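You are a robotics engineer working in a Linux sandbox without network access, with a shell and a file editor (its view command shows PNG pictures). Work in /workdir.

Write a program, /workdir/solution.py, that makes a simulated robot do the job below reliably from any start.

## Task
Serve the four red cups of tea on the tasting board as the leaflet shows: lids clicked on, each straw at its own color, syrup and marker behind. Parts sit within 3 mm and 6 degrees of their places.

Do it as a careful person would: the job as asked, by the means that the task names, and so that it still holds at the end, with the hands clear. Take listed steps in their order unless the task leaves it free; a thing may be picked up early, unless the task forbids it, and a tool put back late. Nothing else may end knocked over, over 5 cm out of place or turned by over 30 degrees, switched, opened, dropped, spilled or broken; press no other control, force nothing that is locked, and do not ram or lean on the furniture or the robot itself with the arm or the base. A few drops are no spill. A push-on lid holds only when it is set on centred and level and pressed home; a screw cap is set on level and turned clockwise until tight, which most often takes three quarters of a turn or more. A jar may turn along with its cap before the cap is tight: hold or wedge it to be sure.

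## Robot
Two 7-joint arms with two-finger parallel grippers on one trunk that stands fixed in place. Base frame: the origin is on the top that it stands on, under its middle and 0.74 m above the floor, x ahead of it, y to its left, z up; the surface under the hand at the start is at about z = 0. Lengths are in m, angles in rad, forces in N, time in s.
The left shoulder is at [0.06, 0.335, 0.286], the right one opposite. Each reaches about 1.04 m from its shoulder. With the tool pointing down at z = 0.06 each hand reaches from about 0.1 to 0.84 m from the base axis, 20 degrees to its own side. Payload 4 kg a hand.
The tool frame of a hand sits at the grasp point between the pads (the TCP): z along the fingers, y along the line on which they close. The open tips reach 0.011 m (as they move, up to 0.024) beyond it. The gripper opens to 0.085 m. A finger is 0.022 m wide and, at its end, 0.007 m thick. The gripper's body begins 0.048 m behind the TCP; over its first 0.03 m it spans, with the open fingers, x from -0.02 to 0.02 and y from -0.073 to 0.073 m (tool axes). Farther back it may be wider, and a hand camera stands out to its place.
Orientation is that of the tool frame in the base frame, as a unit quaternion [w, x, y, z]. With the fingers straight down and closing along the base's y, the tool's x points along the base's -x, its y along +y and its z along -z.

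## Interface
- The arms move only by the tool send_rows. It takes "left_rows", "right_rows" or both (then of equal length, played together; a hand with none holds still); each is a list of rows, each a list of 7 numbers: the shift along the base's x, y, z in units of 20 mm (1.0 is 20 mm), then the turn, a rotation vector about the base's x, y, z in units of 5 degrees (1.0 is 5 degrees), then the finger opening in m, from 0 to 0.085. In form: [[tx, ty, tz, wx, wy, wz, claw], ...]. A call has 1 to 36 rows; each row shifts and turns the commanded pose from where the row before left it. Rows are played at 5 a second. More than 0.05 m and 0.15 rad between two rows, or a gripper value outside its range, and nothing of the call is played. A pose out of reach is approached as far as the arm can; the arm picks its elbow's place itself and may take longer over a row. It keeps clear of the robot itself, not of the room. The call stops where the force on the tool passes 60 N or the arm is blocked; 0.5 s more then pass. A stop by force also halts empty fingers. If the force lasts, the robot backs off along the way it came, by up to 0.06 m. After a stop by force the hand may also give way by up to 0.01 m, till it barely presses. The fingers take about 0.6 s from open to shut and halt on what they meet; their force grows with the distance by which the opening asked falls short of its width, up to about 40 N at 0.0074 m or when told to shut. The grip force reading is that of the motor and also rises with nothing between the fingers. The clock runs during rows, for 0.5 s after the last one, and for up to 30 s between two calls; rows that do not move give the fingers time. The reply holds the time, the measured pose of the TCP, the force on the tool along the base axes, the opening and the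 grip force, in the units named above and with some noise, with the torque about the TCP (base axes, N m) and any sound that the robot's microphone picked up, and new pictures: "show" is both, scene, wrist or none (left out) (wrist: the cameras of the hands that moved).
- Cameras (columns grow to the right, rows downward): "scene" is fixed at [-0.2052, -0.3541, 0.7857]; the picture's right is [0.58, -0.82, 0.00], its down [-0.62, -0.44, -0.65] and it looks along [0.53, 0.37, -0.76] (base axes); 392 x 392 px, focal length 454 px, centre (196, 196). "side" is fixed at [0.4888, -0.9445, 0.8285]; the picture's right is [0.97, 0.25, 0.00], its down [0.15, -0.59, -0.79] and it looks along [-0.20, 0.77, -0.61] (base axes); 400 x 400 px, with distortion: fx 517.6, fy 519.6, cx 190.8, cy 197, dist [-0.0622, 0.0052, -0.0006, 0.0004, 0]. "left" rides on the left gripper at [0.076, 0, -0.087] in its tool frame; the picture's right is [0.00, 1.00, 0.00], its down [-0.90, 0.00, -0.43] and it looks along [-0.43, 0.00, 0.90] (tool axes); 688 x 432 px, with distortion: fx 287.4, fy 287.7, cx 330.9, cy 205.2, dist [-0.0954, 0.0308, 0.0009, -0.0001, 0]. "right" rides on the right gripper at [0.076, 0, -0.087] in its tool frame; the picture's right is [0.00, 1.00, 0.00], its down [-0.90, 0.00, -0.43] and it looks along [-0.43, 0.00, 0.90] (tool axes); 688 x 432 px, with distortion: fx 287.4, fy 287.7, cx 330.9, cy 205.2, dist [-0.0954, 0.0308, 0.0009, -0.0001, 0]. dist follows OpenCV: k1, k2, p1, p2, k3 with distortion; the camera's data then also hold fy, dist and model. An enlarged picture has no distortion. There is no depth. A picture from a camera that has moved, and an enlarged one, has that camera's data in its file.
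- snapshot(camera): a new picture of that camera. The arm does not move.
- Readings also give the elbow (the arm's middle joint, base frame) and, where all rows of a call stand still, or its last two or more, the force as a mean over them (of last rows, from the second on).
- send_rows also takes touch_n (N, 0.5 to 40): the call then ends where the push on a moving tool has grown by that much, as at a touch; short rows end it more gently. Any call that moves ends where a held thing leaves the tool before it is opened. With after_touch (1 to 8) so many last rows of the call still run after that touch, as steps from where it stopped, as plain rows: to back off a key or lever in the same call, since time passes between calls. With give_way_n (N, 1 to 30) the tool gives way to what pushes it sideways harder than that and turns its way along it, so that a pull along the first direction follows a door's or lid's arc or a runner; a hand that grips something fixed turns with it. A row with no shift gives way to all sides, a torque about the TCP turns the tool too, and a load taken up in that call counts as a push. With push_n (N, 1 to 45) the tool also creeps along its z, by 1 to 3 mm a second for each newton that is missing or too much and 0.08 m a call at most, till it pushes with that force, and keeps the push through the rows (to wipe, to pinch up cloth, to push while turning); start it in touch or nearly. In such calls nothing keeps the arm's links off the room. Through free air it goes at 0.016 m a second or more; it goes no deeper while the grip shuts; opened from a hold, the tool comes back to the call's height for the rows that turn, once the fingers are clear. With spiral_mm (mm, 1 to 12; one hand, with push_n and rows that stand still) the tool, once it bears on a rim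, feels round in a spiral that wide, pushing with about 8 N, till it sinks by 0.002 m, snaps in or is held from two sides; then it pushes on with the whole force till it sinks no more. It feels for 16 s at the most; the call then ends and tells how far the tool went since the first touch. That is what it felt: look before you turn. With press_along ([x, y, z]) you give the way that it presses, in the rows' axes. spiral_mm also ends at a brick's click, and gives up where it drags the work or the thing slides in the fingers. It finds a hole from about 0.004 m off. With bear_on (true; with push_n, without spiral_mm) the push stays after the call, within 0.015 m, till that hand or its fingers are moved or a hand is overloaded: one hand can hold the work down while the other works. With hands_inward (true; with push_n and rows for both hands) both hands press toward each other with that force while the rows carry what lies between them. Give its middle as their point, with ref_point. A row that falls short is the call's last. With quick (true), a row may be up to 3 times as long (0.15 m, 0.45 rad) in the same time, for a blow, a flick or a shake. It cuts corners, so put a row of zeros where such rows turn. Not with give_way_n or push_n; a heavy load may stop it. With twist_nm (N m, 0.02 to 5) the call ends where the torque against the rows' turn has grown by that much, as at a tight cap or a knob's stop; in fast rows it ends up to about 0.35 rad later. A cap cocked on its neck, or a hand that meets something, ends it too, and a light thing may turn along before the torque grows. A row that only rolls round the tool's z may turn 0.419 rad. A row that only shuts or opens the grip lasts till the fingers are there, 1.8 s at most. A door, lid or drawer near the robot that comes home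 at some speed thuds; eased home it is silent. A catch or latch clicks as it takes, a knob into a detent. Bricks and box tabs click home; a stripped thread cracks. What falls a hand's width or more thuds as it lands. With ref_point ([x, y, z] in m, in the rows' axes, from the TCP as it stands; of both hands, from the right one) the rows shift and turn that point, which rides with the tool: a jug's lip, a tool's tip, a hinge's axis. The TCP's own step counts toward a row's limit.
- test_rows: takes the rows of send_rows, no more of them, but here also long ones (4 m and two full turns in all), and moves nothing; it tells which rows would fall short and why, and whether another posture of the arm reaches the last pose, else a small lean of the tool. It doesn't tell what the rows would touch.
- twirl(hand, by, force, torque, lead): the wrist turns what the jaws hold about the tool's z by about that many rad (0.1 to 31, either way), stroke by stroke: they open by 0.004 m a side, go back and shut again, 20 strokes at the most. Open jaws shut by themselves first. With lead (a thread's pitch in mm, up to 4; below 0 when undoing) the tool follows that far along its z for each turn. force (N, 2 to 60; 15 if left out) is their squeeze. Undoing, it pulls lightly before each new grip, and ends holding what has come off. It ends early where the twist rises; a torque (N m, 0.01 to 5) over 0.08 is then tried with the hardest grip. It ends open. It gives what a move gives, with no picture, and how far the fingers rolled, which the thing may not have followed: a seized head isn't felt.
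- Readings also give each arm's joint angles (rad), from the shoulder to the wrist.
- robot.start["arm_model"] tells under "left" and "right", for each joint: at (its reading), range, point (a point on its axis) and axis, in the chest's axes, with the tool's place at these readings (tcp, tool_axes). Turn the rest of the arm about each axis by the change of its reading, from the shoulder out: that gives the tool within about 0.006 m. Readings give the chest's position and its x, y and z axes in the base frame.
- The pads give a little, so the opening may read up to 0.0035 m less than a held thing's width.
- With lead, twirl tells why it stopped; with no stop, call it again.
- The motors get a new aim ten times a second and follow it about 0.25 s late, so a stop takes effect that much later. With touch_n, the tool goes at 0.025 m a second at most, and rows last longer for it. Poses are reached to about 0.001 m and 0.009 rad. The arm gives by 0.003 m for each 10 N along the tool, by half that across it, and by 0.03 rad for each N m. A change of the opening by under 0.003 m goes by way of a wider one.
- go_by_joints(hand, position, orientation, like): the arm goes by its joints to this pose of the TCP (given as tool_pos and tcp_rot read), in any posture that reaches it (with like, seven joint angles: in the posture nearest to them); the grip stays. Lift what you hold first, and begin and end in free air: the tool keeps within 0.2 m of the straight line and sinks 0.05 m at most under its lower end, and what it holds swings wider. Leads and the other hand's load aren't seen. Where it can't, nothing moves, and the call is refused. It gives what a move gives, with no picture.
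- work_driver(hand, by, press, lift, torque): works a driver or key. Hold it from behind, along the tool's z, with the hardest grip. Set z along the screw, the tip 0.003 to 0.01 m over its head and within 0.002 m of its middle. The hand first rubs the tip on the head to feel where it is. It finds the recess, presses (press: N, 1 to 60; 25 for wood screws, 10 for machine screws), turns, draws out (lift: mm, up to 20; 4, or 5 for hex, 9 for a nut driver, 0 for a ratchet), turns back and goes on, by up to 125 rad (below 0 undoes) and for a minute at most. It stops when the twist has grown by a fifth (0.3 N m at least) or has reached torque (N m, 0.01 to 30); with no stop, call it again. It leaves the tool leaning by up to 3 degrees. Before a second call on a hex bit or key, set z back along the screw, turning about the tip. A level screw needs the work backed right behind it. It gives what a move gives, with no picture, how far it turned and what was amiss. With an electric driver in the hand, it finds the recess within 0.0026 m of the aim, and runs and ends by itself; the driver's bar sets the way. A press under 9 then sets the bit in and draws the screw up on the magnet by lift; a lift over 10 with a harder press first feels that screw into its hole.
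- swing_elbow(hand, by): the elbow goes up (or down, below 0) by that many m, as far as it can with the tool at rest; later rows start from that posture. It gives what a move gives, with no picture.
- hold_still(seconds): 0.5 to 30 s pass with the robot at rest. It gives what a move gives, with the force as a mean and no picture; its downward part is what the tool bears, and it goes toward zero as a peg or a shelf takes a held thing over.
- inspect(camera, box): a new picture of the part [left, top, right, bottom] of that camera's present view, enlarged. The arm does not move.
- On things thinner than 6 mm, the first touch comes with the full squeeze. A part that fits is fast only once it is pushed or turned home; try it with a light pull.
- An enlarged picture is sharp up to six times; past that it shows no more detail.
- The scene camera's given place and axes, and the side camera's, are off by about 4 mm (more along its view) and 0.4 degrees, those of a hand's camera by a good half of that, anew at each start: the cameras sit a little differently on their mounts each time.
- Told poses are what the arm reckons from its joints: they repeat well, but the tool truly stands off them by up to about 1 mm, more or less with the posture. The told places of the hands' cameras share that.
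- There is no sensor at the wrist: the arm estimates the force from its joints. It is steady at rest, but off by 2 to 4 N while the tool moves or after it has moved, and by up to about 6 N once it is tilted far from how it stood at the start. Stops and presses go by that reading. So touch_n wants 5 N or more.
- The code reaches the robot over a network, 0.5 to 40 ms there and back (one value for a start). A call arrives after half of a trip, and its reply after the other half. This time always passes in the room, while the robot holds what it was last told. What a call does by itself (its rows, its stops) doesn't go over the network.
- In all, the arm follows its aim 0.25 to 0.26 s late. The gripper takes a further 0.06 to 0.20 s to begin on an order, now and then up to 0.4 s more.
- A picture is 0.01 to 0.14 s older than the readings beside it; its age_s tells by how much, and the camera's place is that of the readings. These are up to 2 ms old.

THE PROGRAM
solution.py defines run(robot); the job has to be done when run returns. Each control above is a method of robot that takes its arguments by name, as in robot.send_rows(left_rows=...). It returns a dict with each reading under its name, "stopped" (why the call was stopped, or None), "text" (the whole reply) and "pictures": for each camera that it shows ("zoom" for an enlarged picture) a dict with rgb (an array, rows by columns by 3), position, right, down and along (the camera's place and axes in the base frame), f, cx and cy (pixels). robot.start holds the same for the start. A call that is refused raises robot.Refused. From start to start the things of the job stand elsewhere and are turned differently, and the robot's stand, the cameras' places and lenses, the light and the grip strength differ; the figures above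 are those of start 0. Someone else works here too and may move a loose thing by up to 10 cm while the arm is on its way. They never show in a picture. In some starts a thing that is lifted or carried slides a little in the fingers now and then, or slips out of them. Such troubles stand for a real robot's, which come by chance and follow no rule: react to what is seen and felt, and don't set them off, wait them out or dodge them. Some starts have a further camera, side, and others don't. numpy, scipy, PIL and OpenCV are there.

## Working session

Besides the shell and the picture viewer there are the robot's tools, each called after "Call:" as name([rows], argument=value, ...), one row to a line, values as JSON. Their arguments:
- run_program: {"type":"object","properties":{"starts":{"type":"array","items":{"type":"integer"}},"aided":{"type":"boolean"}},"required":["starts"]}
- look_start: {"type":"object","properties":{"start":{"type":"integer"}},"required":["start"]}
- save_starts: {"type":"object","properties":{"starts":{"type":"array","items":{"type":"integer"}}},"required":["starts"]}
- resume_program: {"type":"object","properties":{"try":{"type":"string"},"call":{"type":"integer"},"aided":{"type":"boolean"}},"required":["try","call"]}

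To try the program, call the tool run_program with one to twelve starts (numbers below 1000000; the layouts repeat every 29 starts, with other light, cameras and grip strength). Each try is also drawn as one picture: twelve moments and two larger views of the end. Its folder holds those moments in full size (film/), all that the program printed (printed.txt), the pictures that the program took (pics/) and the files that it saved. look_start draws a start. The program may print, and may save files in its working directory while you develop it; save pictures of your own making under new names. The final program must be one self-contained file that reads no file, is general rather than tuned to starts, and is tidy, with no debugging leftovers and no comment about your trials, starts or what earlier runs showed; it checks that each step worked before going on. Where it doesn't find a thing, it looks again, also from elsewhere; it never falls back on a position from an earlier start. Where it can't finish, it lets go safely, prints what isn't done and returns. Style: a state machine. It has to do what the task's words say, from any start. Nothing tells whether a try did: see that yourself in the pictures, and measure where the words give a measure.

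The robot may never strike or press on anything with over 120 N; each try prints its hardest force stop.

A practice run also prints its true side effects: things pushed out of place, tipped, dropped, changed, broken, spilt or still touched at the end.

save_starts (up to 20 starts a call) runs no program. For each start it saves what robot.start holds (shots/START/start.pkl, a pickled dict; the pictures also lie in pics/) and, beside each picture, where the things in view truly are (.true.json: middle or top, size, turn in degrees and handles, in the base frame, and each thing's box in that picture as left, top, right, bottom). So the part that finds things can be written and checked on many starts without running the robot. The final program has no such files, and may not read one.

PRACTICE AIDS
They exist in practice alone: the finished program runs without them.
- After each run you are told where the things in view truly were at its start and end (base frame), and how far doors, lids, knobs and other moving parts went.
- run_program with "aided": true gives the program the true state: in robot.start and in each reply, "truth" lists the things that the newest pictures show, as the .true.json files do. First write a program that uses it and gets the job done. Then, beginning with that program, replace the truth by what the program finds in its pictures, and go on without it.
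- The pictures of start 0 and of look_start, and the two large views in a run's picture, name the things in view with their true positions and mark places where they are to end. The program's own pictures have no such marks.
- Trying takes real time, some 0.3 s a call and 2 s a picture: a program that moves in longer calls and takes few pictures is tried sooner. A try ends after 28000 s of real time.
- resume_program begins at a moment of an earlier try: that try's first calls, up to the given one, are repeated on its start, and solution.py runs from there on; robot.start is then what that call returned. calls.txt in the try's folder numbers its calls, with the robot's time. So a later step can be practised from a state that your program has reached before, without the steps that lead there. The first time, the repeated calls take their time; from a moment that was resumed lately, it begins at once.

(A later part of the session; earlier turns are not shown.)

```bash
cd /workdir && cat src/e_search.py src/f_arm.py
```

```text
# ---------------------------------------------------------------------------------------------
# Searching the table: pictures are redrawn as seen from straight above
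# ---------------------------------------------------------------------------------------------

CELL = 0.002
PLAN = np.stack(np.meshgrid(np.arange(-0.14, 0.62, CELL), np.arange(-0.8, 0.62, CELL), [0.0],
                            indexing="ij"), -1)[:, :, 0].astype(np.float32)
CUP_IN_RACK, STICK_IN_HOLDER = 0.025, 0.007


def from_above(view, image, z):
    """A picture, or a map of it, as it would lie on the level plane at this height."""
    return sample(image, view.lens.project(PLAN + z * UP))


def circle_kernel(radius):
    ticks = np.arange(-math.ceil(radius / CELL) - 1, math.ceil(radius / CELL) + 2) * CELL
    x, y = np.meshgrid(ticks, ticks)
    weights = np.maximum(1 - np.abs(np.hypot(x, y) - radius) / CELL, 0)
    return weights / weights.sum(), np.arctan2(y, x)


def circle_mean(plan, radius):
    return cv2.filter2D(plan, -1, circle_kernel(radius)[0])


def circle_edge(plan, radius):
    """How much of the circle round each cell runs along an edge."""
    dx, dy = cv2.Sobel(plan, -1, 1, 0) / 4, cv2.Sobel(plan, -1, 0, 1) / 4
    power = dx * dx + dy * dy + 12 ** 2
    weights, angle = circle_kernel(radius)
    return (cv2.filter2D((dx * dx - dy * dy) / power, -1, weights * np.cos(2 * angle))
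            + cv2.filter2D(2 * dx * dy / power, -1, weights * np.sin(2 * angle)))


def ring_likeness(view, z):
    """A likeness is a map of how well the thing would show, standing there at this height."""
    tint = from_above(view, view.colours.max(2), z)
    return circle_mean(tint, 0.024) - circle_mean(tint, 0.033)


def cup_likeness(view, z):
    white = from_above(view, view.smoothed(0.5).min(2), z + 0.046)
    red = from_above(view, view.tint(-5, 10, 0.6), z + 0.046)
    return ((circle_edge(white, 0.0255) + circle_edge(white, 0.0205)) / 2
            * (ramp(circle_mean(red, 0.03), 0.0, 0.15) if z == CUP_IN_RACK else 1))


def lid_likeness(view, z):
    grey = view.smoothed(0.5).mean(2)
    top, boss = from_above(view, grey, z + 0.007), from_above(view, grey, z + 0.0105)
    hole = 1 - circle_mean(boss, 0.001) / (circle_mean(boss, 0.013) + 1)
    plain = 1 - ramp(circle_mean(from_above(view, view.hsv[..., 1], z + 0.007), 0.015), 0.15, 0.3)
    return (circle_edge(top, 0.027) + np.clip(ndimage.maximum_filter(hole, 3), 0, 0.4)) * plain


def straw_likeness(view, z):
    """One channel for each colour."""
    column = np.stack([from_above(view, view.colours, z + h) for h in np.linspace(0.029, 0.091, 5)])
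    column = 0.5 * (column.mean(0) + column.min(0))
    return column - circle_mean(column, 0.008)


def marker_likeness(view, z):
    orange = view.tint(12, 30, 0.75)
    top, neck = (from_above(view, orange, z + height) for height in (0.099, 0.081))
    return (np.minimum(circle_mean(top, 0.007), circle_mean(neck, 0.007))
            - circle_mean(top, 0.017))


def bottle_likeness(view, z):
    brown = view.tint(12, 36, 0.6)
    cap = from_above(view, (1 - ramp(view.hsv[..., 2], 0.3, 0.5)) * (1 - brown), z + 0.075)
    shoulder = from_above(view, brown, z + 0.053)
    return (circle_mean(cap, 0.005)
            * ramp(circle_mean(shoulder, 0.012) - circle_mean(shoulder, 0.026), 0.0, 0.5))


def combined(likeness, views, z, height=0.0):
    """The mean of a likeness over the views that show a thing of this height in each cell."""
    total = weights = 0
    for view in views:
        shown = cv2.blur(from_above(view, view.clear, z + 0.7 * height), (17, 17))
        distance2 = np.sum((PLAN + (z + 0.7 * height) * UP - view.lens.origin) ** 2, 2)
        weight = (ramp(shown, 0.7, 1.0) * 0.1 / distance2)[..., None]
        total, weights = total + weight * np.atleast_3d(likeness(view, z)), weights + weight
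    return (total / np.maximum(weights, 0.1)).astype(np.float32)


def cell_of(point):
    return tuple(np.round((point - PLAN[0, 0])[:2] / CELL).astype(int))


def peaks(scores, count, least):
    """The best places on a map, at least 2 cm apart."""
    tops = np.argwhere((scores == ndimage.maximum_filter(scores, 21)) & (scores > least))
    return [PLAN[i, j].astype(float) for i, j in sorted(tops, key=lambda t: -scores[tuple(t)])[:count]]


def bottle_paint(views, body):
    """How well one of the views shows brown glass with a pale label where the body is."""
    def shown(view, tint, heights):
        return view.mean_at(view.tint(*tint), body.wall(heights, view.lens.origin))

    return max(math.sqrt(shown(view, (10, 38, 0.5), [0.018, 0.05, 0.055])
                         * shown(view, (38, 75, 0.2), [0.029, 0.035, 0.041])) for view in views)


def colours_at(views, points):
    """How much of each of the four colours the views show at these points."""
    return dict(zip(HUES, sum(view.mean_at(view.colours, points) for view in views)))


# ---------------------------------------------------------------------------------------------
# Finding a part that has fallen and may lie in any way
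# ---------------------------------------------------------------------------------------------

def standing_out(image, sigma):
    return np.maximum(image - cv2.GaussianBlur(image, (0, 0), sigma), 0)


class Mark(NamedTuple):
    """A map of a picture, and where on a part it should be high: up the axis, and out from it."""
    image: np.ndarray
    heights: tuple
    radius: float = 0.0


def square(side):
    return np.ones((2 * round(side / 2) + 1,) * 2)


def lid_marks(view, mm, _):
    """The dark hole in a pale disc; mm is the size of a millimetre in the picture."""
    grey = cv2.GaussianBlur(view.hsv[..., 2], (0, 0), 1.2 * mm)
    dot = 1 - grey / (cv2.morphologyEx(grey, cv2.MORPH_CLOSE, square(12 * mm)) + 0.01)
    plain = 1 - ramp(cv2.blur(view.hsv[..., 1] * view.hsv[..., 2], square(18 * mm).shape), 0.1, 0.2)
    return [Mark(cv2.dilate(ramp(dot, 0.0, 0.4), square(2.5 * mm)) * plain, (0.0095,))]


def straw_marks(view, mm, colour):
    """A streak of the colour, and the glare on it."""
    streak = ramp(standing_out(view.colours[..., list(HUES).index(colour)], 7 * mm), 0.0, 0.4)
    glare = view.clipped * cv2.dilate(streak, square(5 * mm))
    return [Mark(np.maximum(streak, glare), tuple(np.linspace(0.004, 0.091, 9)))]


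def bottle_marks(view, *_):
    """A pale label on brown glass, and a dark cap."""
    brown, light = view.tint(12, 36, 0.6), ramp(view.hsv[..., 2], 0.3, 0.5)
    label = np.maximum(view.tint(36, 75, 0.14) * light, 0.5 * view.clipped)
    return [Mark(label, (0.03, 0.039), 0.013),
            Mark(brown, (0.012, 0.052), 0.012), Mark((1 - light) * (1 - brown), (0.07,))]


def marker_marks(view, mm, _):
    """An orange head on a wooden stem; glare turns the one yellow and the other white."""
    head = np.maximum(view.tint(12, 30, 0.75), view.clipped * view.tint(12, 55, 0.4))
    return [Mark(standing_out(head, 20 * mm), (0.084, 0.094)),
            Mark(np.maximum(view.tint(20, 50, 0.2), 0.5 * view.clipped), (0.01, 0.035, 0.06))]


def axes_facing(directions, toward):
    """Axes with these directions as their last, and their first turned toward a point of view."""
    beside = unit(np.cross(directions, toward))
    return np.stack([np.cross(beside, directions), beside, directions], -1)


class Sweep:
    """Tries out a great many poses of a shape against some views, and breeds the best."""

    def __init__(self, shape, views, marks):
        self.shape, self.views, self.marks = shape, views, marks
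        self.anchor = np.mean(marks[0][0].heights)
        outlines = (Body(shape, np.zeros(3)).outline(np.array([1.0, 0.0, z])) for z in (-0.7, 0.7))
        self.outlines = np.stack([rows[np.linspace(0, len(rows) - 1, 48).astype(int)]
                                  for rows in outlines])
        self.outlines[:, :, 0] -= self.anchor * UP

    def seeds(self, centre, reach, blocks):
        """The points near the centre, outside the blocks, where the views show the first mark."""
        ticks = np.arange(-reach, reach, 0.003)
        plane = np.stack(np.meshgrid(ticks + centre[0], ticks + centre[1], [0.0]), -1)[:, :, 0]
        points, scores = [], []
        for z in np.arange(max(centre[2] - reach, 0.003), min(centre[2] + reach, 0.13), 0.004):
            layer, marked, shown = plane + z * UP, 0, 0
            for view, marks in zip(self.views, self.marks):
                pixels = view.lens.project(layer)
                clear = sample(view.clear, pixels)
                marked, shown = marked + clear * sample(marks[0].image, pixels), shown + clear
            points.append(layer.reshape(-1, 3))
            scores.append((marked / (shown + 1)).ravel())
        best = np.concatenate(points)[np.argsort(-np.concatenate(scores))[:6000]]
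        free = np.min([block.distance(best) for block in blocks], 0) > 0
        return best[np.argsort(~free, kind="stable")[:500]]

    def paint(self, points, directions):
        """For each view, how well the marks show along an axis with its anchor at the points."""
        def shown(lens, mark):
            facing = axes_facing(directions, lens.origin - points)[..., 0]
            spots = ((points + mark.radius * facing)[:, None]
                     + np.subtract(mark.heights, self.anchor)[:, None] * directions[:, None])
            return sample(mark.image, lens.project(spots)).mean(1)

        return [np.prod([shown(view.lens, mark) for mark in marks], 0) ** (1 / len(marks))
                for view, marks in zip(self.views, self.marks)]

    def paint_on(self, body):
        return np.max(self.paint(body.at(self.anchor)[None], body.axes[None, :, 2]))

    def scores(self, points, directions, blur):
        """How well the shape shows with its anchor at the points and its axis in the directions."""
        total = weights = 0
        for view, paint in zip(self.views, self.paint(points, directions)):
            lens = view.lens
            toward = lens.origin - points
            outline = self.outlines[(np.sum(directions * toward, 1) > 0).astype(int)]
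            axes = axes_facing(directions, toward).transpose(0, 2, 1)
            pixels, aside, outside = (
                lens.project(points[:, None] + (outline[:, :, 0] + step) @ axes)
                for step in (0, 0.001 * outline[:, :, 1], 0.001 * outline[:, :, 2]))
            normals = unit((aside - pixels)[..., ::-1] * (1, -1))
            normals *= np.sign(np.sum(normals * (outside - pixels), -1))[..., None]
            edges = view.edges_at(pixels, normals, outline[:, :, 3],
                                  blur * view.pixels_per_metre(points.mean(0)))
            shown = view.shows(points)
            total = total + shown * (0.5 * paint + edges.mean(1))
            weights = weights + shown
        return total / (weights + 1)

    def best(self, seeds, count):
        """The likeliest bodies that have their anchor near one of the seeds."""
        random = np.random.default_rng(0)
        points = random.choice(seeds, 30000)
        directions = unit(random.normal(size=points.shape))
        for spread, kinds in ((1.0, 100), (0.6, 40), (0.35, 20), (0.2, count)):
            order = np.argsort(-self.scores(points, directions, 0.002 * spread))
            cells = np.round(np.c_[points / 0.02, directions / 0.5])[order]
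            chosen = order[np.sort(np.unique(cells, axis=0, return_index=True)[1])[:kinds]]
            parents = points[chosen], directions[chosen]
            points, directions = (np.repeat(values, 8000 // kinds, 0) for values in parents)
            shift, turn = random.normal(size=(2, *points.shape)) * spread
            along = np.sum(shift * directions, 1, keepdims=True) * directions
            points = points + 0.002 * shift + 0.05 * self.shape.height * along
            directions = unit(directions + 0.003 / max(self.shape.height / 2, self.shape.radius) * turn)
        return [Body(self.shape, point - self.anchor * direction, axes_facing(direction, (1, 0.1, 0.01)))
                for point, direction in zip(*parents)]

# ---------------------------------------------------------------------------------------------
# Moving an arm
# ---------------------------------------------------------------------------------------------

class Setback(Exception):
    """A step did not go as planned; the state machine decides how to go on."""


class Arm:
    """One arm with its readings, its moves and its camera."""

    def __init__(self, robot, side):
        self.robot, self.side = robot, side
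        self.sign = 1 if side == "left" else -1
        start = robot.start
        self.shoulder = np.add(start["chest position"], start["arm_model"][side]["point"][1])
        self.rest = self.plain_pose(at_height(self.shoulder + 0.39 * level(0.76 * self.sign), 0.36))
        self.heard_click = False
        self.read(start)
        self.opening = FULLY_OPEN
        self.mount = Lens.of(start["pictures"][side]).carried(-self.pos @ self.axes, self.axes.T)
        self.camera_fix, self.colour_gains, self.glare = np.zeros(6), None, 0.0

    def read(self, reply):
        w, x, y, z = reply[f"{self.side}_tcp_rot"]
        self.pos = np.array(reply[f"{self.side}_tool_pos"])
        self.axes = Rotation.from_quat([x, y, z, w]).as_matrix()
        self.force = np.array(reply[f"{self.side}_contact_force"])
        self.width = reply[f"{self.side}_width"]
        self.joints = reply[f"{self.side}_joint angles"]
        self.stopped, self.report = reply["stopped"], reply["text"]
        self.heard_click |= "snap" in self.report

    @property
    def pose(self):
        return Pose.nearest(self.pos, self.axes)

    @property
    def askew(self):
        """Whether the hand is turned on its side, so that only the joints can lead it home."""
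        return self.axes[2, 2] > -0.65 or abs(self.axes[2, 1]) > 0.05 or abs(self.joints[4]) > 2.0

    @property
    def wound_up(self):
        """Whether two shoulder joints have turned against each other, as an upright arm allows."""
        return abs(self.joints[2]) > 1.3

    def plain_pose(self, point, twist=0.8):
        """Fingers down at this point, with the camera looking outward by the twist."""
        return Pose(point, bearing(point - self.shoulder) + twist * self.sign, 0.0)

    def posture(self, pose):
        """Elbow and wrist for this pose with the elbow up, and the strain (inf: out of reach)."""
        pointing = pose.axes[:, 2]
        wrist = pose.pos - WRIST_TO_TCP * pointing
        span = np.linalg.norm(wrist - self.shoulder)
        out = (wrist - self.shoulder) / span
        along = min((UPPER_ARM ** 2 - FOREARM ** 2 + span ** 2) / (2 * span), UPPER_ARM)
        elbow = (self.shoulder + along * out
                 + math.sqrt(UPPER_ARM ** 2 - along ** 2) * unit(UP - out[2] * out))
        hinge = np.cross(unit(wrist - elbow), pointing)
        bend = math.atan2(np.linalg.norm(hinge), unit(wrist - elbow) @ pointing)
        roll = -self.sign * math.atan2(*(hinge @ pose.axes[:, :2])) % math.tau
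        if not (0.258 < span < 0.715 and apart(wrist, self.shoulder) > 0.17 and 0.3 < bend < 1.85
                and 0.25 < roll < math.tau - 0.5 and abs(bearing(out)) < 2.3
                and out[0] * hinge[1] > out[1] * hinge[0]):
            return elbow, wrist, math.inf
        forward = (elbow - self.shoulder) @ level(bearing(out))
        strain = (max(0.29 - span, span - 0.66, 0) / 0.04 + max(0.5 - bend, 0) / 0.2
                  + max(0.45 - roll, 0) / 0.3 + max(roll - 3.6, 0) / 3 + max(0.08 - forward, 0) / 0.2)
        return elbow, wrist, strain

    def twist(self, pose, near):
        """The yaw against the bearing from the shoulder, counted from the wrist's end stop."""
        twist = self.sign * (pose.yaw - bearing(pose.pos - self.shoulder))
        return near + math.remainder(twist - near, math.tau)

    def sweep(self, start, goal):
        """A function of 0..1 that goes round the shoulder and never across the wrist's stop."""
        ends = np.array([[bearing(p.pos - self.shoulder), apart(p.pos, self.shoulder), p.pos[2],
                          self.twist(p, near), p.pitch]
                         for p, near in ((start, math.pi - self.joints[6]), (goal, math.pi))])
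        half_angle = min(abs(ends[1, 0] - ends[0, 0]) / 2, 1.0)

        def at(t):
            angle, radius, z, twist, pitch = ends[0] + t * (ends[1] - ends[0])
            chord = radius * math.cos(half_angle) / math.cos(half_angle * (2 * t - 1))
            radius = max(chord, min(radius, 0.27 + 0.4 * z))
            pos = at_height(self.shoulder + radius * level(angle), z)
            return Pose(pos, angle + self.sign * twist, pitch)
        return at

    @staticmethod
    def line(start, goal):
        """A function of 0..1 that shifts straight and turns the short way."""
        swing = math.remainder(goal.yaw - start.yaw, math.tau)
        return lambda t: Pose(start.pos + t * (goal.pos - start.pos), start.yaw + t * swing,
                              start.pitch + t * (goal.pitch - start.pitch))

    @staticmethod
    def steps(leg, pace):
        """Poses along a leg, easing in and out; pace 1 is close to the longest rows allowed."""
        probes = [leg(t) for t in np.linspace(0, 1, 21)]
        longest = 20 * max(max(np.linalg.norm(b.pos - a.pos) / 0.044,
                               np.linalg.norm(turn_between(a.axes, b.axes)) / 0.13)
                           for a, b in zip(probes, probes[1:]))
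        if longest < 0.002:
            return []
        count = math.ceil(longest / pace) + 1
        speeds = np.minimum(np.minimum(np.arange(1, count + 1), np.arange(count, 0, -1)), 2)
        return [leg(t) for t in np.cumsum(speeds) / speeds.sum()]

    def twists_through(self, poses):
        places = [(self.pos, self.axes), *((pose.pos, pose.axes) for pose in poses)]
        return [np.r_[b[0] - a[0], turn_between(a[1], b[1])] for a, b in zip(places, places[1:])]

    def rows(self, twists):
        units = np.repeat([0.02, math.radians(5)], 3)
        return {f"{self.side}_rows": [[*(twist / units).tolist(), float(self.opening)]
                                      for twist in twists]}

    def send(self, twists, **options):
        """Play rows.  False if the robot stopped early or fell short."""
        self.read(self.robot.send_rows(**self.rows(twists), **options))
        return not self.stopped and "out of reach" not in self.report

    def send_freely(self, twists):
        if not self.send(twists):
            raise Setback(f"the {self.side} arm stopped: {self.stopped or 'out of reach'}")

    def go(self, legs, pace=1.0):
        """Move through free air along the legs and come to rest."""
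        poses = [pose for leg in legs for pose in self.steps(leg, pace)] + [legs[-1](1.0)]
        twists = self.twists_through(poses)
        for batch in np.array_split(twists, math.ceil(len(twists) / 36)):
            self.send_freely(batch)
        if np.linalg.norm(self.force) > 20:
            self.shift(0.04 * unit(self.force))
            raise Setback(f"the {self.side} arm brushed against something")

    def go_by_joints(self, goal, like):
        """False if the robot knows no way there; then nothing has moved."""
        x, y, z, w = Rotation.from_matrix(goal.axes).as_quat().tolist()
        try:
            self.read(self.robot.go_by_joints(hand=self.side, position=goal.pos.tolist(),
                                              orientation=[w, x, y, z], like=like))
        except self.robot.Refused:
            return False
        if self.stopped:
            raise Setback(f"the {self.side} arm stopped: {self.stopped}")
        return True

    def unwind(self, point):
        """Go by the joints, from high above the table, into the plainest posture at this point."""
        swing = -self.sign * bearing(point - self.shoulder)
        for height in self.rest.pos[2] + np.arange(0.0, 0.2, 0.05):
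            if height > self.pos[2] + 0.01:
                self.send(self.straight((height - self.pos[2]) * UP, 0.03))
            for twist in (0.8, 2.4, 4.0, 5.2):
                if self.go_by_joints(self.plain_pose(point, twist),
                                     like=[swing, 0.3, 0.0, 1.4, 0.0, 1.4, math.pi - twist]):
                    return
        raise Setback(f"the {self.side} arm can't unwind")

    def would_pass(self, legs):
        """Ask the robot whether its own body and joints let it through."""
        poses = []
        for leg in legs:
            steps = self.steps(leg, 1.0)
            poses += steps[::-max(math.ceil(len(steps) * len(legs) / 36), 2)][::-1]
        try:
            return not poses or "fall short" not in self.robot.test_rows(
                **self.rows(self.twists_through(poses)))["text"]
        except self.robot.Refused:
            return False

    @staticmethod
    def straight(vector, step, turn=np.zeros(3)):
        count = math.ceil(max(np.linalg.norm(vector) / step, np.linalg.norm(turn) / 0.05))
        count = min(max(count, 1), 35)
        return [np.r_[vector, turn] / count] * count + [np.zeros(6)]

    def shift(self, vector, step=0.015):
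        self.send_freely(self.straight(vector, step))

    def feel(self, vector, step=0.005, force=6):
        """Shift till something is touched.  True if it was."""
        if self.send(self.straight(vector, step), touch_n=force):
            return False
        if "as much as was asked" not in self.report:
            raise Setback(f"the {self.side} arm stopped: {self.stopped or 'out of reach'}")
        return True

    def feel_for_hole(self):
        """Slide what is held round on the rim that it has met, till it sinks."""
        self.send([np.zeros(6)] * 3, push_n=8, spiral_mm=3)

    def ease_off(self):
        """Take the spring out of a downward push."""
        if self.force[2] > 3:
            self.shift((self.force[2] - 2) / ARM_STIFFNESS * UP)

    def press_till_click(self):
        """Press down a little harder each time.  True once a lid has clicked and bears the push."""
        for _ in range(13):
            if self.force[2] > (12 if self.heard_click else 26):
                return self.heard_click
            self.send(self.straight(-0.001 * UP, 0.001))
        return False

    def settle(self, goal, point=np.zeros(3), tolerance=0.0004):
        """Close in on the goal at a point of the tool; the joints stick, so small steps are cut."""
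        for attempt in range(5):
            turn = turn_between(self.axes, goal.axes)
            error = goal.pos - self.pos + (goal.axes - self.axes) @ point
            if np.linalg.norm(turn) > 0.006 and attempt < 2:
                self.send_freely(self.straight(goal.pos - self.pos, 0.015, turn))
            elif np.linalg.norm(error * (1, 1, 0.4)) > tolerance:
                self.shift(error * (0.6 if np.linalg.norm(error) < 0.002 else 1.0))
            else:
                break

    def grip(self, opening):
        self.opening = opening
        self.send([np.zeros(6)])

    def look(self, body=None, margin=0.008):
        """A picture from the hand camera; with a body, enlarged round it."""
        if body is None:
            picture = self.robot.snapshot(camera=self.side)["pictures"][self.side]
        else:
            lens = self.mount.carried(self.pos, self.axes).corrected(self.camera_fix)
            points = body.carry(body.outline(lens.origin)[:, 0])
            pads = margin * np.concatenate([lens.axes.T[:2], -lens.axes.T[:2]])
            box = lens.box_round((points[:, None] + pads).reshape(-1, 3))
            picture = self.robot.inspect(camera=self.side, box=box)["pictures"]["zoom"]
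        view = View(picture, self)
        if self.colour_gains is None:
            self.colour_gains, self.glare = view.grey_gains(), view.washed_out.mean()
        return view
```

```bash
cd /workdir && cat src/g_scene.py
```

```text
# ---------------------------------------------------------------------------------------------
# What is known about the table
# ---------------------------------------------------------------------------------------------

@dataclass(frozen=True, eq=False)
class Kind:
    """How a kind of part is found, gripped and seated.  Heights are those of its foot."""
    name: str
    shape: Shape
    likeness: Callable
    grips: tuple                # by its top, the usual one first
    rest: float                 # where it waits
    entry: float                # above the foot of its target as the two meet
    home: float                 # above the foot of its target when it is seated
    marks: Callable = None      # how it is found when it has fallen over
    lying_grip: Grip = None

    @property
    def grip(self):
        return self.grips[0]

    @property
    def stands_alone(self):
        return self.rest != STICK_IN_HOLDER

    def hold(self, grip, slant, height=None, depth=0.0):
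        """The part in tool coordinates; it stands upright when the hand's pitch is this slant."""
        skew = math.remainder(slant, math.pi / 2)
        inward, axes = Pose(UP, 0.0, skew).axes[2], Pose(UP, 0.0, slant).axes.T
        off_centre = np.clip(PAD_HALF_WIDTH * math.sin(skew), -0.005, 0.005)
        corner_drop = (PAD_HALF_WIDTH - abs(off_centre)) * abs(math.sin(skew))
        gripped = (-off_centre, 0, tip_reach(grip.width)) + (depth - corner_drop) * inward
        return Body(self.shape, gripped - (height or grip.heights[0]) * axes[:, 2], axes)


SEATING_PITCHES = (0.0, 0.15, 0.3, 0.42, 0.52)
ALL_PITCHES = (*SEATING_PITCHES, -0.42, -0.55)      # leaning back, a hand reaches close to its stand
LYING_PITCHES = (-0.25, 0.0, 0.25, 0.45)

CUPS = Kind(
    "cup", CUP, cup_likeness, rest=CUP_IN_RACK, entry=0.0, home=-0.0125,
    grips=(Grip(0.062, 0.047, 0.044, ALL_PITCHES, (0.032,)),))
LIDS = Kind(
    "lid", LID, lid_likeness, rest=0.0, entry=0.047, home=0.042, marks=lid_marks,
    grips=(Grip(0.066, 0.054, 0.047, ALL_PITCHES, (0.002,)),
           Grip(0.024, 0.0134, 0.007, (0.0,), (0.0085,))),
    lying_grip=Grip(0.063, 0.054, 0.047, LYING_PITCHES, (0.0045,), (0.006, 0.003)))
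STRAWS = Kind(
    "straw", STRAW, straw_likeness, rest=STICK_IN_HOLDER, entry=0.013, home=-0.038, marks=straw_marks,
    grips=(Grip(0.018, 0.006, 0.001, SEATING_PITCHES, (0.0705,)),),
    lying_grip=Grip(0.012, 0.006, 0.001, LYING_PITCHES, tuple(np.linspace(0.009, 0.086, 12)),
                    (0.007, 0.003)))
SYRUP = Kind(
    "syrup bottle", BOTTLE, bottle_likeness, rest=0.0, entry=0.0, home=-0.018, marks=bottle_marks,
    grips=(Grip(0.042, 0.028, 0.021, ALL_PITCHES, (0.04,)),),
    lying_grip=Grip(0.037, 0.028, 0.021, LYING_PITCHES, (0.01, 0.02), (0.009, 0.005)))
MARKERS = Kind(
    "marker", MARKER, marker_likeness, rest=STICK_IN_HOLDER, entry=0.0, home=-0.022, marks=marker_marks,
    grips=(Grip(0.035, 0.0216, 0.015, SEATING_PITCHES, (0.08,)),),
    lying_grip=Grip(0.014, 0.008, 0.002, LYING_PITCHES, tuple(np.linspace(0.008, 0.062, 7)),
                    (0.006, 0.003)))
LEAFLET_ORDER = (CUPS, LIDS, STRAWS, SYRUP, MARKERS)


@dataclass(eq=False)
class Part:
    """A loose part.  It fits the seats with the same label."""
    kind: Kind
    body: Body
    label: object = None
    astray: bool = False
    setbacks: collections.Counter = field(default_factory=collections.Counter)
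    failed_picks: list = field(default_factory=list)

    @property
    def fallen(self):
        return self.body.lean > 0.09

    @property
    def block(self):
        body = self.body
        return Block(body.middle, body.surface()[:, 2].max(), max(body.shape.radius, 0.004),
                     (apart(body.foot, body.middle), 0.0), bearing(body.axes[:, 2]))


@dataclass(eq=False)
class Seat:
    """A place for a part: in a hole of the board, or on the part in the seat below."""
    name: str
    kind: Kind
    label: object = None
    hole: Body = None
    below: "Seat" = None
    part: Part = None


class Clutter:
    """Other people's things: places that look coloured from every side."""
    top = 0.16

    def __init__(self, views, known):
        cells = PLAN[::3, ::3].astype(float)
        filled = np.ones(cells.shape[:2], bool)
        for block in known:
            filled &= block.distance(cells.reshape(-1, 3)).reshape(filled.shape) > 0.015
        points = [np.array([[0.0, 0.0, -1.0]])]
        for z in np.arange(0.012, self.top, 0.015):
            seen = plain = 0
            for view in views:
                pixels = view.lens.project(cells + z * UP)
                shown = sample(view.clear, pixels) > 0.99
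                seen, plain = seen + shown, plain + shown * (sample(view.hsv[..., 1], pixels) < 0.27)
            filled &= (seen > 1) & (plain < 0.2 * seen)
            points.append(cells[ndimage.binary_opening(filled)] + z * UP)
        self.tree = spatial.cKDTree(np.concatenate(points))

    def distance(self, points):
        return self.tree.query(points, distance_upper_bound=0.05)[0] - 0.005

    def could_touch(self, point, reach):
        return self.tree.query(point)[0] < reach + 0.1


@dataclass
class Leaflets:
    """The room that the leaflets may take up; they lean back from a line along the rack."""
    front: np.ndarray
    back: np.ndarray
    top = 0.27

    def ahead(self, points):
        return (self.front - points) @ self.back + 0.7 * points[:, 2]

    def behind(self, body):
        """They can't be where this body stands."""
        depth = np.max(-self.ahead(body.surface())) + 0.004
        return replace(self, front=self.front + max(depth, 0) * self.back)

    def distance(self, points):
        return np.maximum(np.maximum(0.82 * self.ahead(points), points[:, 2] - self.top), 0)

    def could_touch(self, point, reach):
        return self.distance(point[None])[0] < reach


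@dataclass
class Walls:
    """Walls may stand anywhere beyond these limits."""
    right: float
    left: float
    back: float
    top = math.inf

    def distance(self, points):
        return np.min([points[:, 1] - self.right, self.left - points[:, 1], self.back - points[:, 0]], 0)

    def could_touch(self, point, reach):
        return self.distance(point[None])[0] < reach


def row_block(bodies, top, half_size):
    """The stand of a row of parts."""
    feet = np.array([body.foot for body in bodies])
    along = np.linalg.svd(feet - feet.mean(0))[2][0]
    return Block(feet.mean(0), top, 0.0, half_size, math.remainder(bearing(along) + math.pi / 2, math.pi))


class Scene:
    """The board, the parts and what stands round them."""

    def __init__(self):
        self.board = self.leaflets = self.clutter = None
        self.stands, self.parts, self.lost, self.seats = [], [], [], []

    @property
    def board_block(self):
        return Block(self.board.carry(np.array([0.026, 0.0, 0.0])), BOARD_TOP, 0.0, (0.07, 0.155),
                     bearing(self.board.axes[:, 0]))

    def blocks(self, *without):
        return [*self.stands, *(part.block for part in self.parts if part not in without),
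                *([self.board_block] if self.board else [])]

    def obstacles(self, *without):
        if self.clutter is None:
            return [replace(TABLE, top=0.14)]
        leaflets = self.leaflets
        for part in without:
            leaflets = leaflets.behind(part.body)
        sides = [part.body.middle[1] + margin for part in self.parts + self.lost
                 for margin in (-0.14, 0.14)]
        walls = Walls(min(-0.7, *sides), max(0.7, *sides), leaflets.front[0] + 0.22)
        return [*self.blocks(*without), self.clutter, leaflets, walls]

    def blockers(self, *without):
        """Whatever may hide an edge from a camera."""
        return [*self.blocks(*self.parts), *(p.body for p in self.parts if p not in without)]

    def target(self, seat):
        """What the seat's part goes onto or into."""
        if seat.below:
            return seat.below.part.body
        return seat.hole.carried(self.board.foot, self.board.axes)

    def free_parts(self, kind):
        seated = [seat.part for seat in self.seats]
        return [part for part in self.parts if part.kind is kind and part not in seated]

    def lose(self, part):
        """Strike a part off the stock and its seat, to be searched for."""
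        if part not in self.lost:
            self.parts.remove(part)
            self.lost.append(part)
        for seat in self.seats:
            if seat.part is part:
                seat.part = None

    def riders(self, board):
        """Where the seated parts would be with the board at this place."""
        return {seat.part: seat.part.body.relative_to(self.board.foot, self.board.axes)
                .carried(board.foot, board.axes) for seat in self.seats if seat.part}

    def fit_board(self, guess, views, held):
        return fit(guess, views, freedoms((0.002, 0.002, 0.0007), (0, 0, 0.012)),
                   blockers=[*self.riders(guess).values(), *([held] if held else [])])

    def track_board(self, views, held=None):
        """Find the board, first where it was.  What is on it moves along.  False if not seen."""
        for guess in itertools.chain([self.board] if self.board else [], self.board_guesses(views)):
            seen = self.fit_board(guess, views, held)
            if seen.support > 0.5:
                board = replace(seen.body, foot=at_height(seen.body.foot, BOARD_TOP))
                for part, body in self.riders(board).items():
                    part.body = body
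                self.board = board
                return True
        return False

    @staticmethod
    def board_guesses(views):
        """The likeliest places for a row of four rings."""
        scores = combined(ring_likeness, views, BOARD_TOP)[..., 0]
        spots, rings = np.c_[RING_SPOTS, np.zeros(4)], peaks(scores, 10, 0.1)
        guesses = [Body(BOARD, at_height(ring - axes @ spot, BOARD_TOP), axes)
                   for axes in turned(np.outer(np.arange(-0.9, 0.9, 0.02), UP))
                   for ring in rings for spot in spots]
        yield from sorted(guesses, key=lambda guess: -np.sqrt(ndimage.map_coordinates(
            scores, ((guess.carry(spots) - PLAN[0, 0]) / CELL)[:, :2].T, order=1).clip(0)).sum())[:2]

    def calibrate(self, arm, views):
        """Find how the camera sits on the hand from views of the board."""
        edges = []
        for view in views:
            seen = fit(self.board, [view], freedoms((0.003, 0.003, 0.002), (0.004, 0.004, 0.01)))
            if seen.support > 0.7:
                edges.append(Edges(seen.body, view))
                edges[-1].snap(0.0006)
        if len(edges) < 2:
            return False
        scales = np.r_[0.0015, 0.0015, 0.002, [0.004] * 3, 0.005, 0.005, 0.0004, 0.001, 0.001, 0.02,
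                       [0.00025] * 3 * len(edges)]

        def misses(parameters):
            fix, twist, slack = np.split(parameters * scales, [6, 12])
            return np.concatenate([
                e.misses(self.board.moved(twist + np.r_[shift, 0, 0, 0], self.board.foot),
                         e.view.told_lens.corrected(fix))
                for e, shift in zip(edges, slack.reshape(-1, 3))])

        parameters = solve(misses, np.zeros(len(scales)))
        arm.camera_fix = (parameters * scales)[:6]
        return np.abs(parameters[12:]).max() < 5

    def sight(self, part, views, leeway, hidden=()):
        """Fit a part near where it is thought to be, in the nearest three of the views."""
        body, blockers = part.body, [*self.blockers(part), *hidden]
        views = sorted((view for view in views if view.shows(body.middle[None]).all() or len(views) < 4),
                       key=lambda view: np.linalg.norm(view.lens.origin - body.middle))[:3]
        tilt = freedoms((0, 0, 0), (0.02, 0.02, 0) if part.body.lean > 0.04 else (0, 0, 0), body.axes)
        return fit(body, views, np.r_[freedoms((leeway, leeway, 0.0007)), tilt], body.middle, blockers)

    def shows_seated(self, seat, views):
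        """Whether the views show a part upright and at the right height where it was seated."""
        part = seat.part
        seen = fit(part.body, views, freedoms((0.0015, 0.0015, 0.001), (0.03, 0.03, 0)),
                   blockers=self.blockers(part))
        seated = (seen.support > 0.38 and seen.body.lean < 0.1
                  and np.abs(seen.body.foot - part.body.foot).max() < 0.0055)
        if seated:
            part.body = seen.body
        return seated

    def check_colour(self, straw, view):
        """Whether a close view bears out a straw's label; if not, two straws swap labels."""
        colours = colours_at([view], np.linspace(straw.body.at(0.03), straw.body.at(0.09), 12))
        label, seen = straw.label, max(colours, key=colours.get)
        if colours[seen] < colours[label] + 0.2:
            return True
        for other in self.free_parts(STRAWS):
            if other.label == seen:
                other.label = label
        straw.label = seen
        return False

    def standing(self, kind, views, count, z, near=None):
        """Parts of a kind that stand upright at this height, the clearest first.

        Yellow straws come last, since a green one blurs with the wood into yellow.
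        """
        scores = combined(kind.likeness, views, z, kind.shape.height)
        if near is not None:
            scores[np.linalg.norm(PLAN - at_height(near, 0.0), axis=2) > 0.26] = 0
        found = []
        for channel, label in enumerate(HUES if kind is STRAWS else [None]):
            layer, fits = scores[..., channel], []
            known = [part.body.foot for part in self.parts + found if part.kind is kind]
            spots = [spot for spot in peaks(layer, count + 8, 0.1)
                     if all(apart(spot, foot) > 0.02 for foot in known)]
            for spot in spots[:count + 3]:
                part = Part(kind, Body(kind.shape, at_height(spot, z)), label)
                holder = [Block(spot, z + 0.021, 0.02)] if z == STICK_IN_HOLDER else []
                part.body, support = self.sight(part, views, 0.004, holder)
                if (support > 0.33 and layer[cell_of(spot)] > 0.4 * layer.max()
                        and (kind is not SYRUP or bottle_paint(views, part.body) > 0.3)):
                    fits.append((support + layer[cell_of(spot)], part))
            found += [part for _, part in sorted(fits, key=lambda pair: -pair[0])[:count]]
        return found

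    def sightings(self, part, views, centre, reach, hints):
        """Fits for a lost part near the centre, the clearest first and one for each place.

        They start from the hints and, if the part can fall over, from a sweep of all attitudes.
        """
        kind, bodies = part.kind, list(hints)
        sweep = kind.marks and Sweep(kind.shape, views, [
            kind.marks(view, view.pixels_per_metre(centre) / 1000, part.label) for view in views])
        if sweep:
            bodies += sweep.best(sweep.seeds(centre, reach, self.blocks()), 6)
        if kind is LIDS:
            bodies += [body.flipped() for body in bodies]
        fits = [fit(body, views, freedoms((0.001, 0.001, 0.002), (0.03, 0.03, 0), body.axes),
                    body.middle, self.blockers()) for body in bodies]
        if sweep:
            fits = [Fit(body, support * min(sweep.paint_on(body) / 0.4, 1)) for body, support in fits]
        places = [other.body.middle for other in self.parts if other.kind is kind]
        solids = [TABLE, self.board_block, *(other.body for other in self.parts)]
        for seen in sorted(fits, key=lambda seen: -seen.support):
            if (all(np.linalg.norm(seen.body.middle - place) > 0.015 for place in places)
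                    and not any(solid.contains(seen.body.middle) for solid in solids)):
                places.append(seen.body.middle)
                yield seen

    def guesses(self, part, views, centre):
        """Where a lost part seems to stand or lie."""
        heights = () if part.kind is STRAWS else {part.kind.rest, 0.0, 0.035}
        hints = [new.body for z in heights for new in self.standing(part.kind, views, 2, z, centre)]
        fits = list(self.sightings(part, views, centre, 0.2, hints)) if views else []
        return [seen.body for seen in fits[:3] if seen.support > 0.25]

    def confirm(self, part, guess, views):
        """Take a lost part back into stock if close views show it near the guess."""
        seen = len(views) > 1 and next(self.sightings(part, views, guess.middle, 0.05, [guess]), None)
        if not seen or seen.support < 0.44 + np.linalg.norm(seen.body.middle - guess.middle):
            return False
        part.body, part.astray = seen.body, True
        if part.kind is STRAWS and part.body.lean > math.pi / 2:
            part.body = part.body.flipped()
        if part.body.lean < 0.04:
            part.body = Body(part.kind.shape, part.body.middle - part.kind.shape.height / 2 * UP)
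        self.parts.append(part)
        return True

    def take_stock(self, views):
        """Find all parts and their surroundings.  Returns the kinds of which some are missing."""
        self.parts = []
        found = {kind: self.standing(kind, views, count, kind.rest)
                 for kind, count in ((CUPS, 4), (LIDS, 4), (SYRUP, 1), (MARKERS, 1))}
        found[STRAWS] = [part for marker in found[MARKERS]
                         for part in self.standing(STRAWS, views, 1, STRAWS.rest, marker.body.foot)]
        missing = [kind for kind in LEAFLET_ORDER
                   if len(found[kind]) < (1 if kind in (SYRUP, MARKERS) else 4)]
        self.parts = [part for kind in LEAFLET_ORDER for part in found[kind]]
        if CUPS in missing or STRAWS in missing:
            return missing
        for index, cup in enumerate(sorted(found[CUPS], key=lambda part: -part.body.foot[1])):
            cup.label = index
        rack = row_block([part.body for part in found[CUPS]], 0.038, (0.044, 0.16))
        holder = row_block([part.body for part in found[STRAWS] + found[MARKERS]], 0.028, (0.023, 0.09))
        self.stands = [rack, holder]
        self.leaflets = Leaflets(rack.centre + 0.045 * level(rack.yaw), level(rack.yaw))
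        self.clutter = Clutter(views, self.blocks())
        self.lay_out_seats(views)
        return missing

    def lay_out_seats(self, views):
        def hole(shape, spot):
            return Body(shape, np.array([*spot, 0.0]))

        self.seats = [Seat("the syrup bottle", SYRUP, hole=hole(BIG_HOLE, BIG_HOLE_SPOT)),
                      Seat("the marker", MARKERS, hole=hole(SMALL_HOLE, SMALL_HOLE_SPOT))]
        paint = np.array([0.024 * level(angle) for angle in np.arange(0, math.tau, 0.3)])
        rings = [colours_at(views, self.board.carry(paint + (*spot, 0.0))) for spot in RING_SPOTS]
        colours = max(itertools.permutations(HUES),
                      key=lambda order: sum(ring[colour] for ring, colour in zip(rings, order)))
        for index, (spot, colour) in enumerate(zip(RING_SPOTS, colours)):
            cup = Seat(f"the cup at {colour}", CUPS, index, hole=hole(RING, spot))
            lid = Seat(f"the lid at {colour}", LIDS, below=cup)
            self.seats += [cup, lid, Seat(f"the {colour} straw", STRAWS, colour, below=lid)]
```

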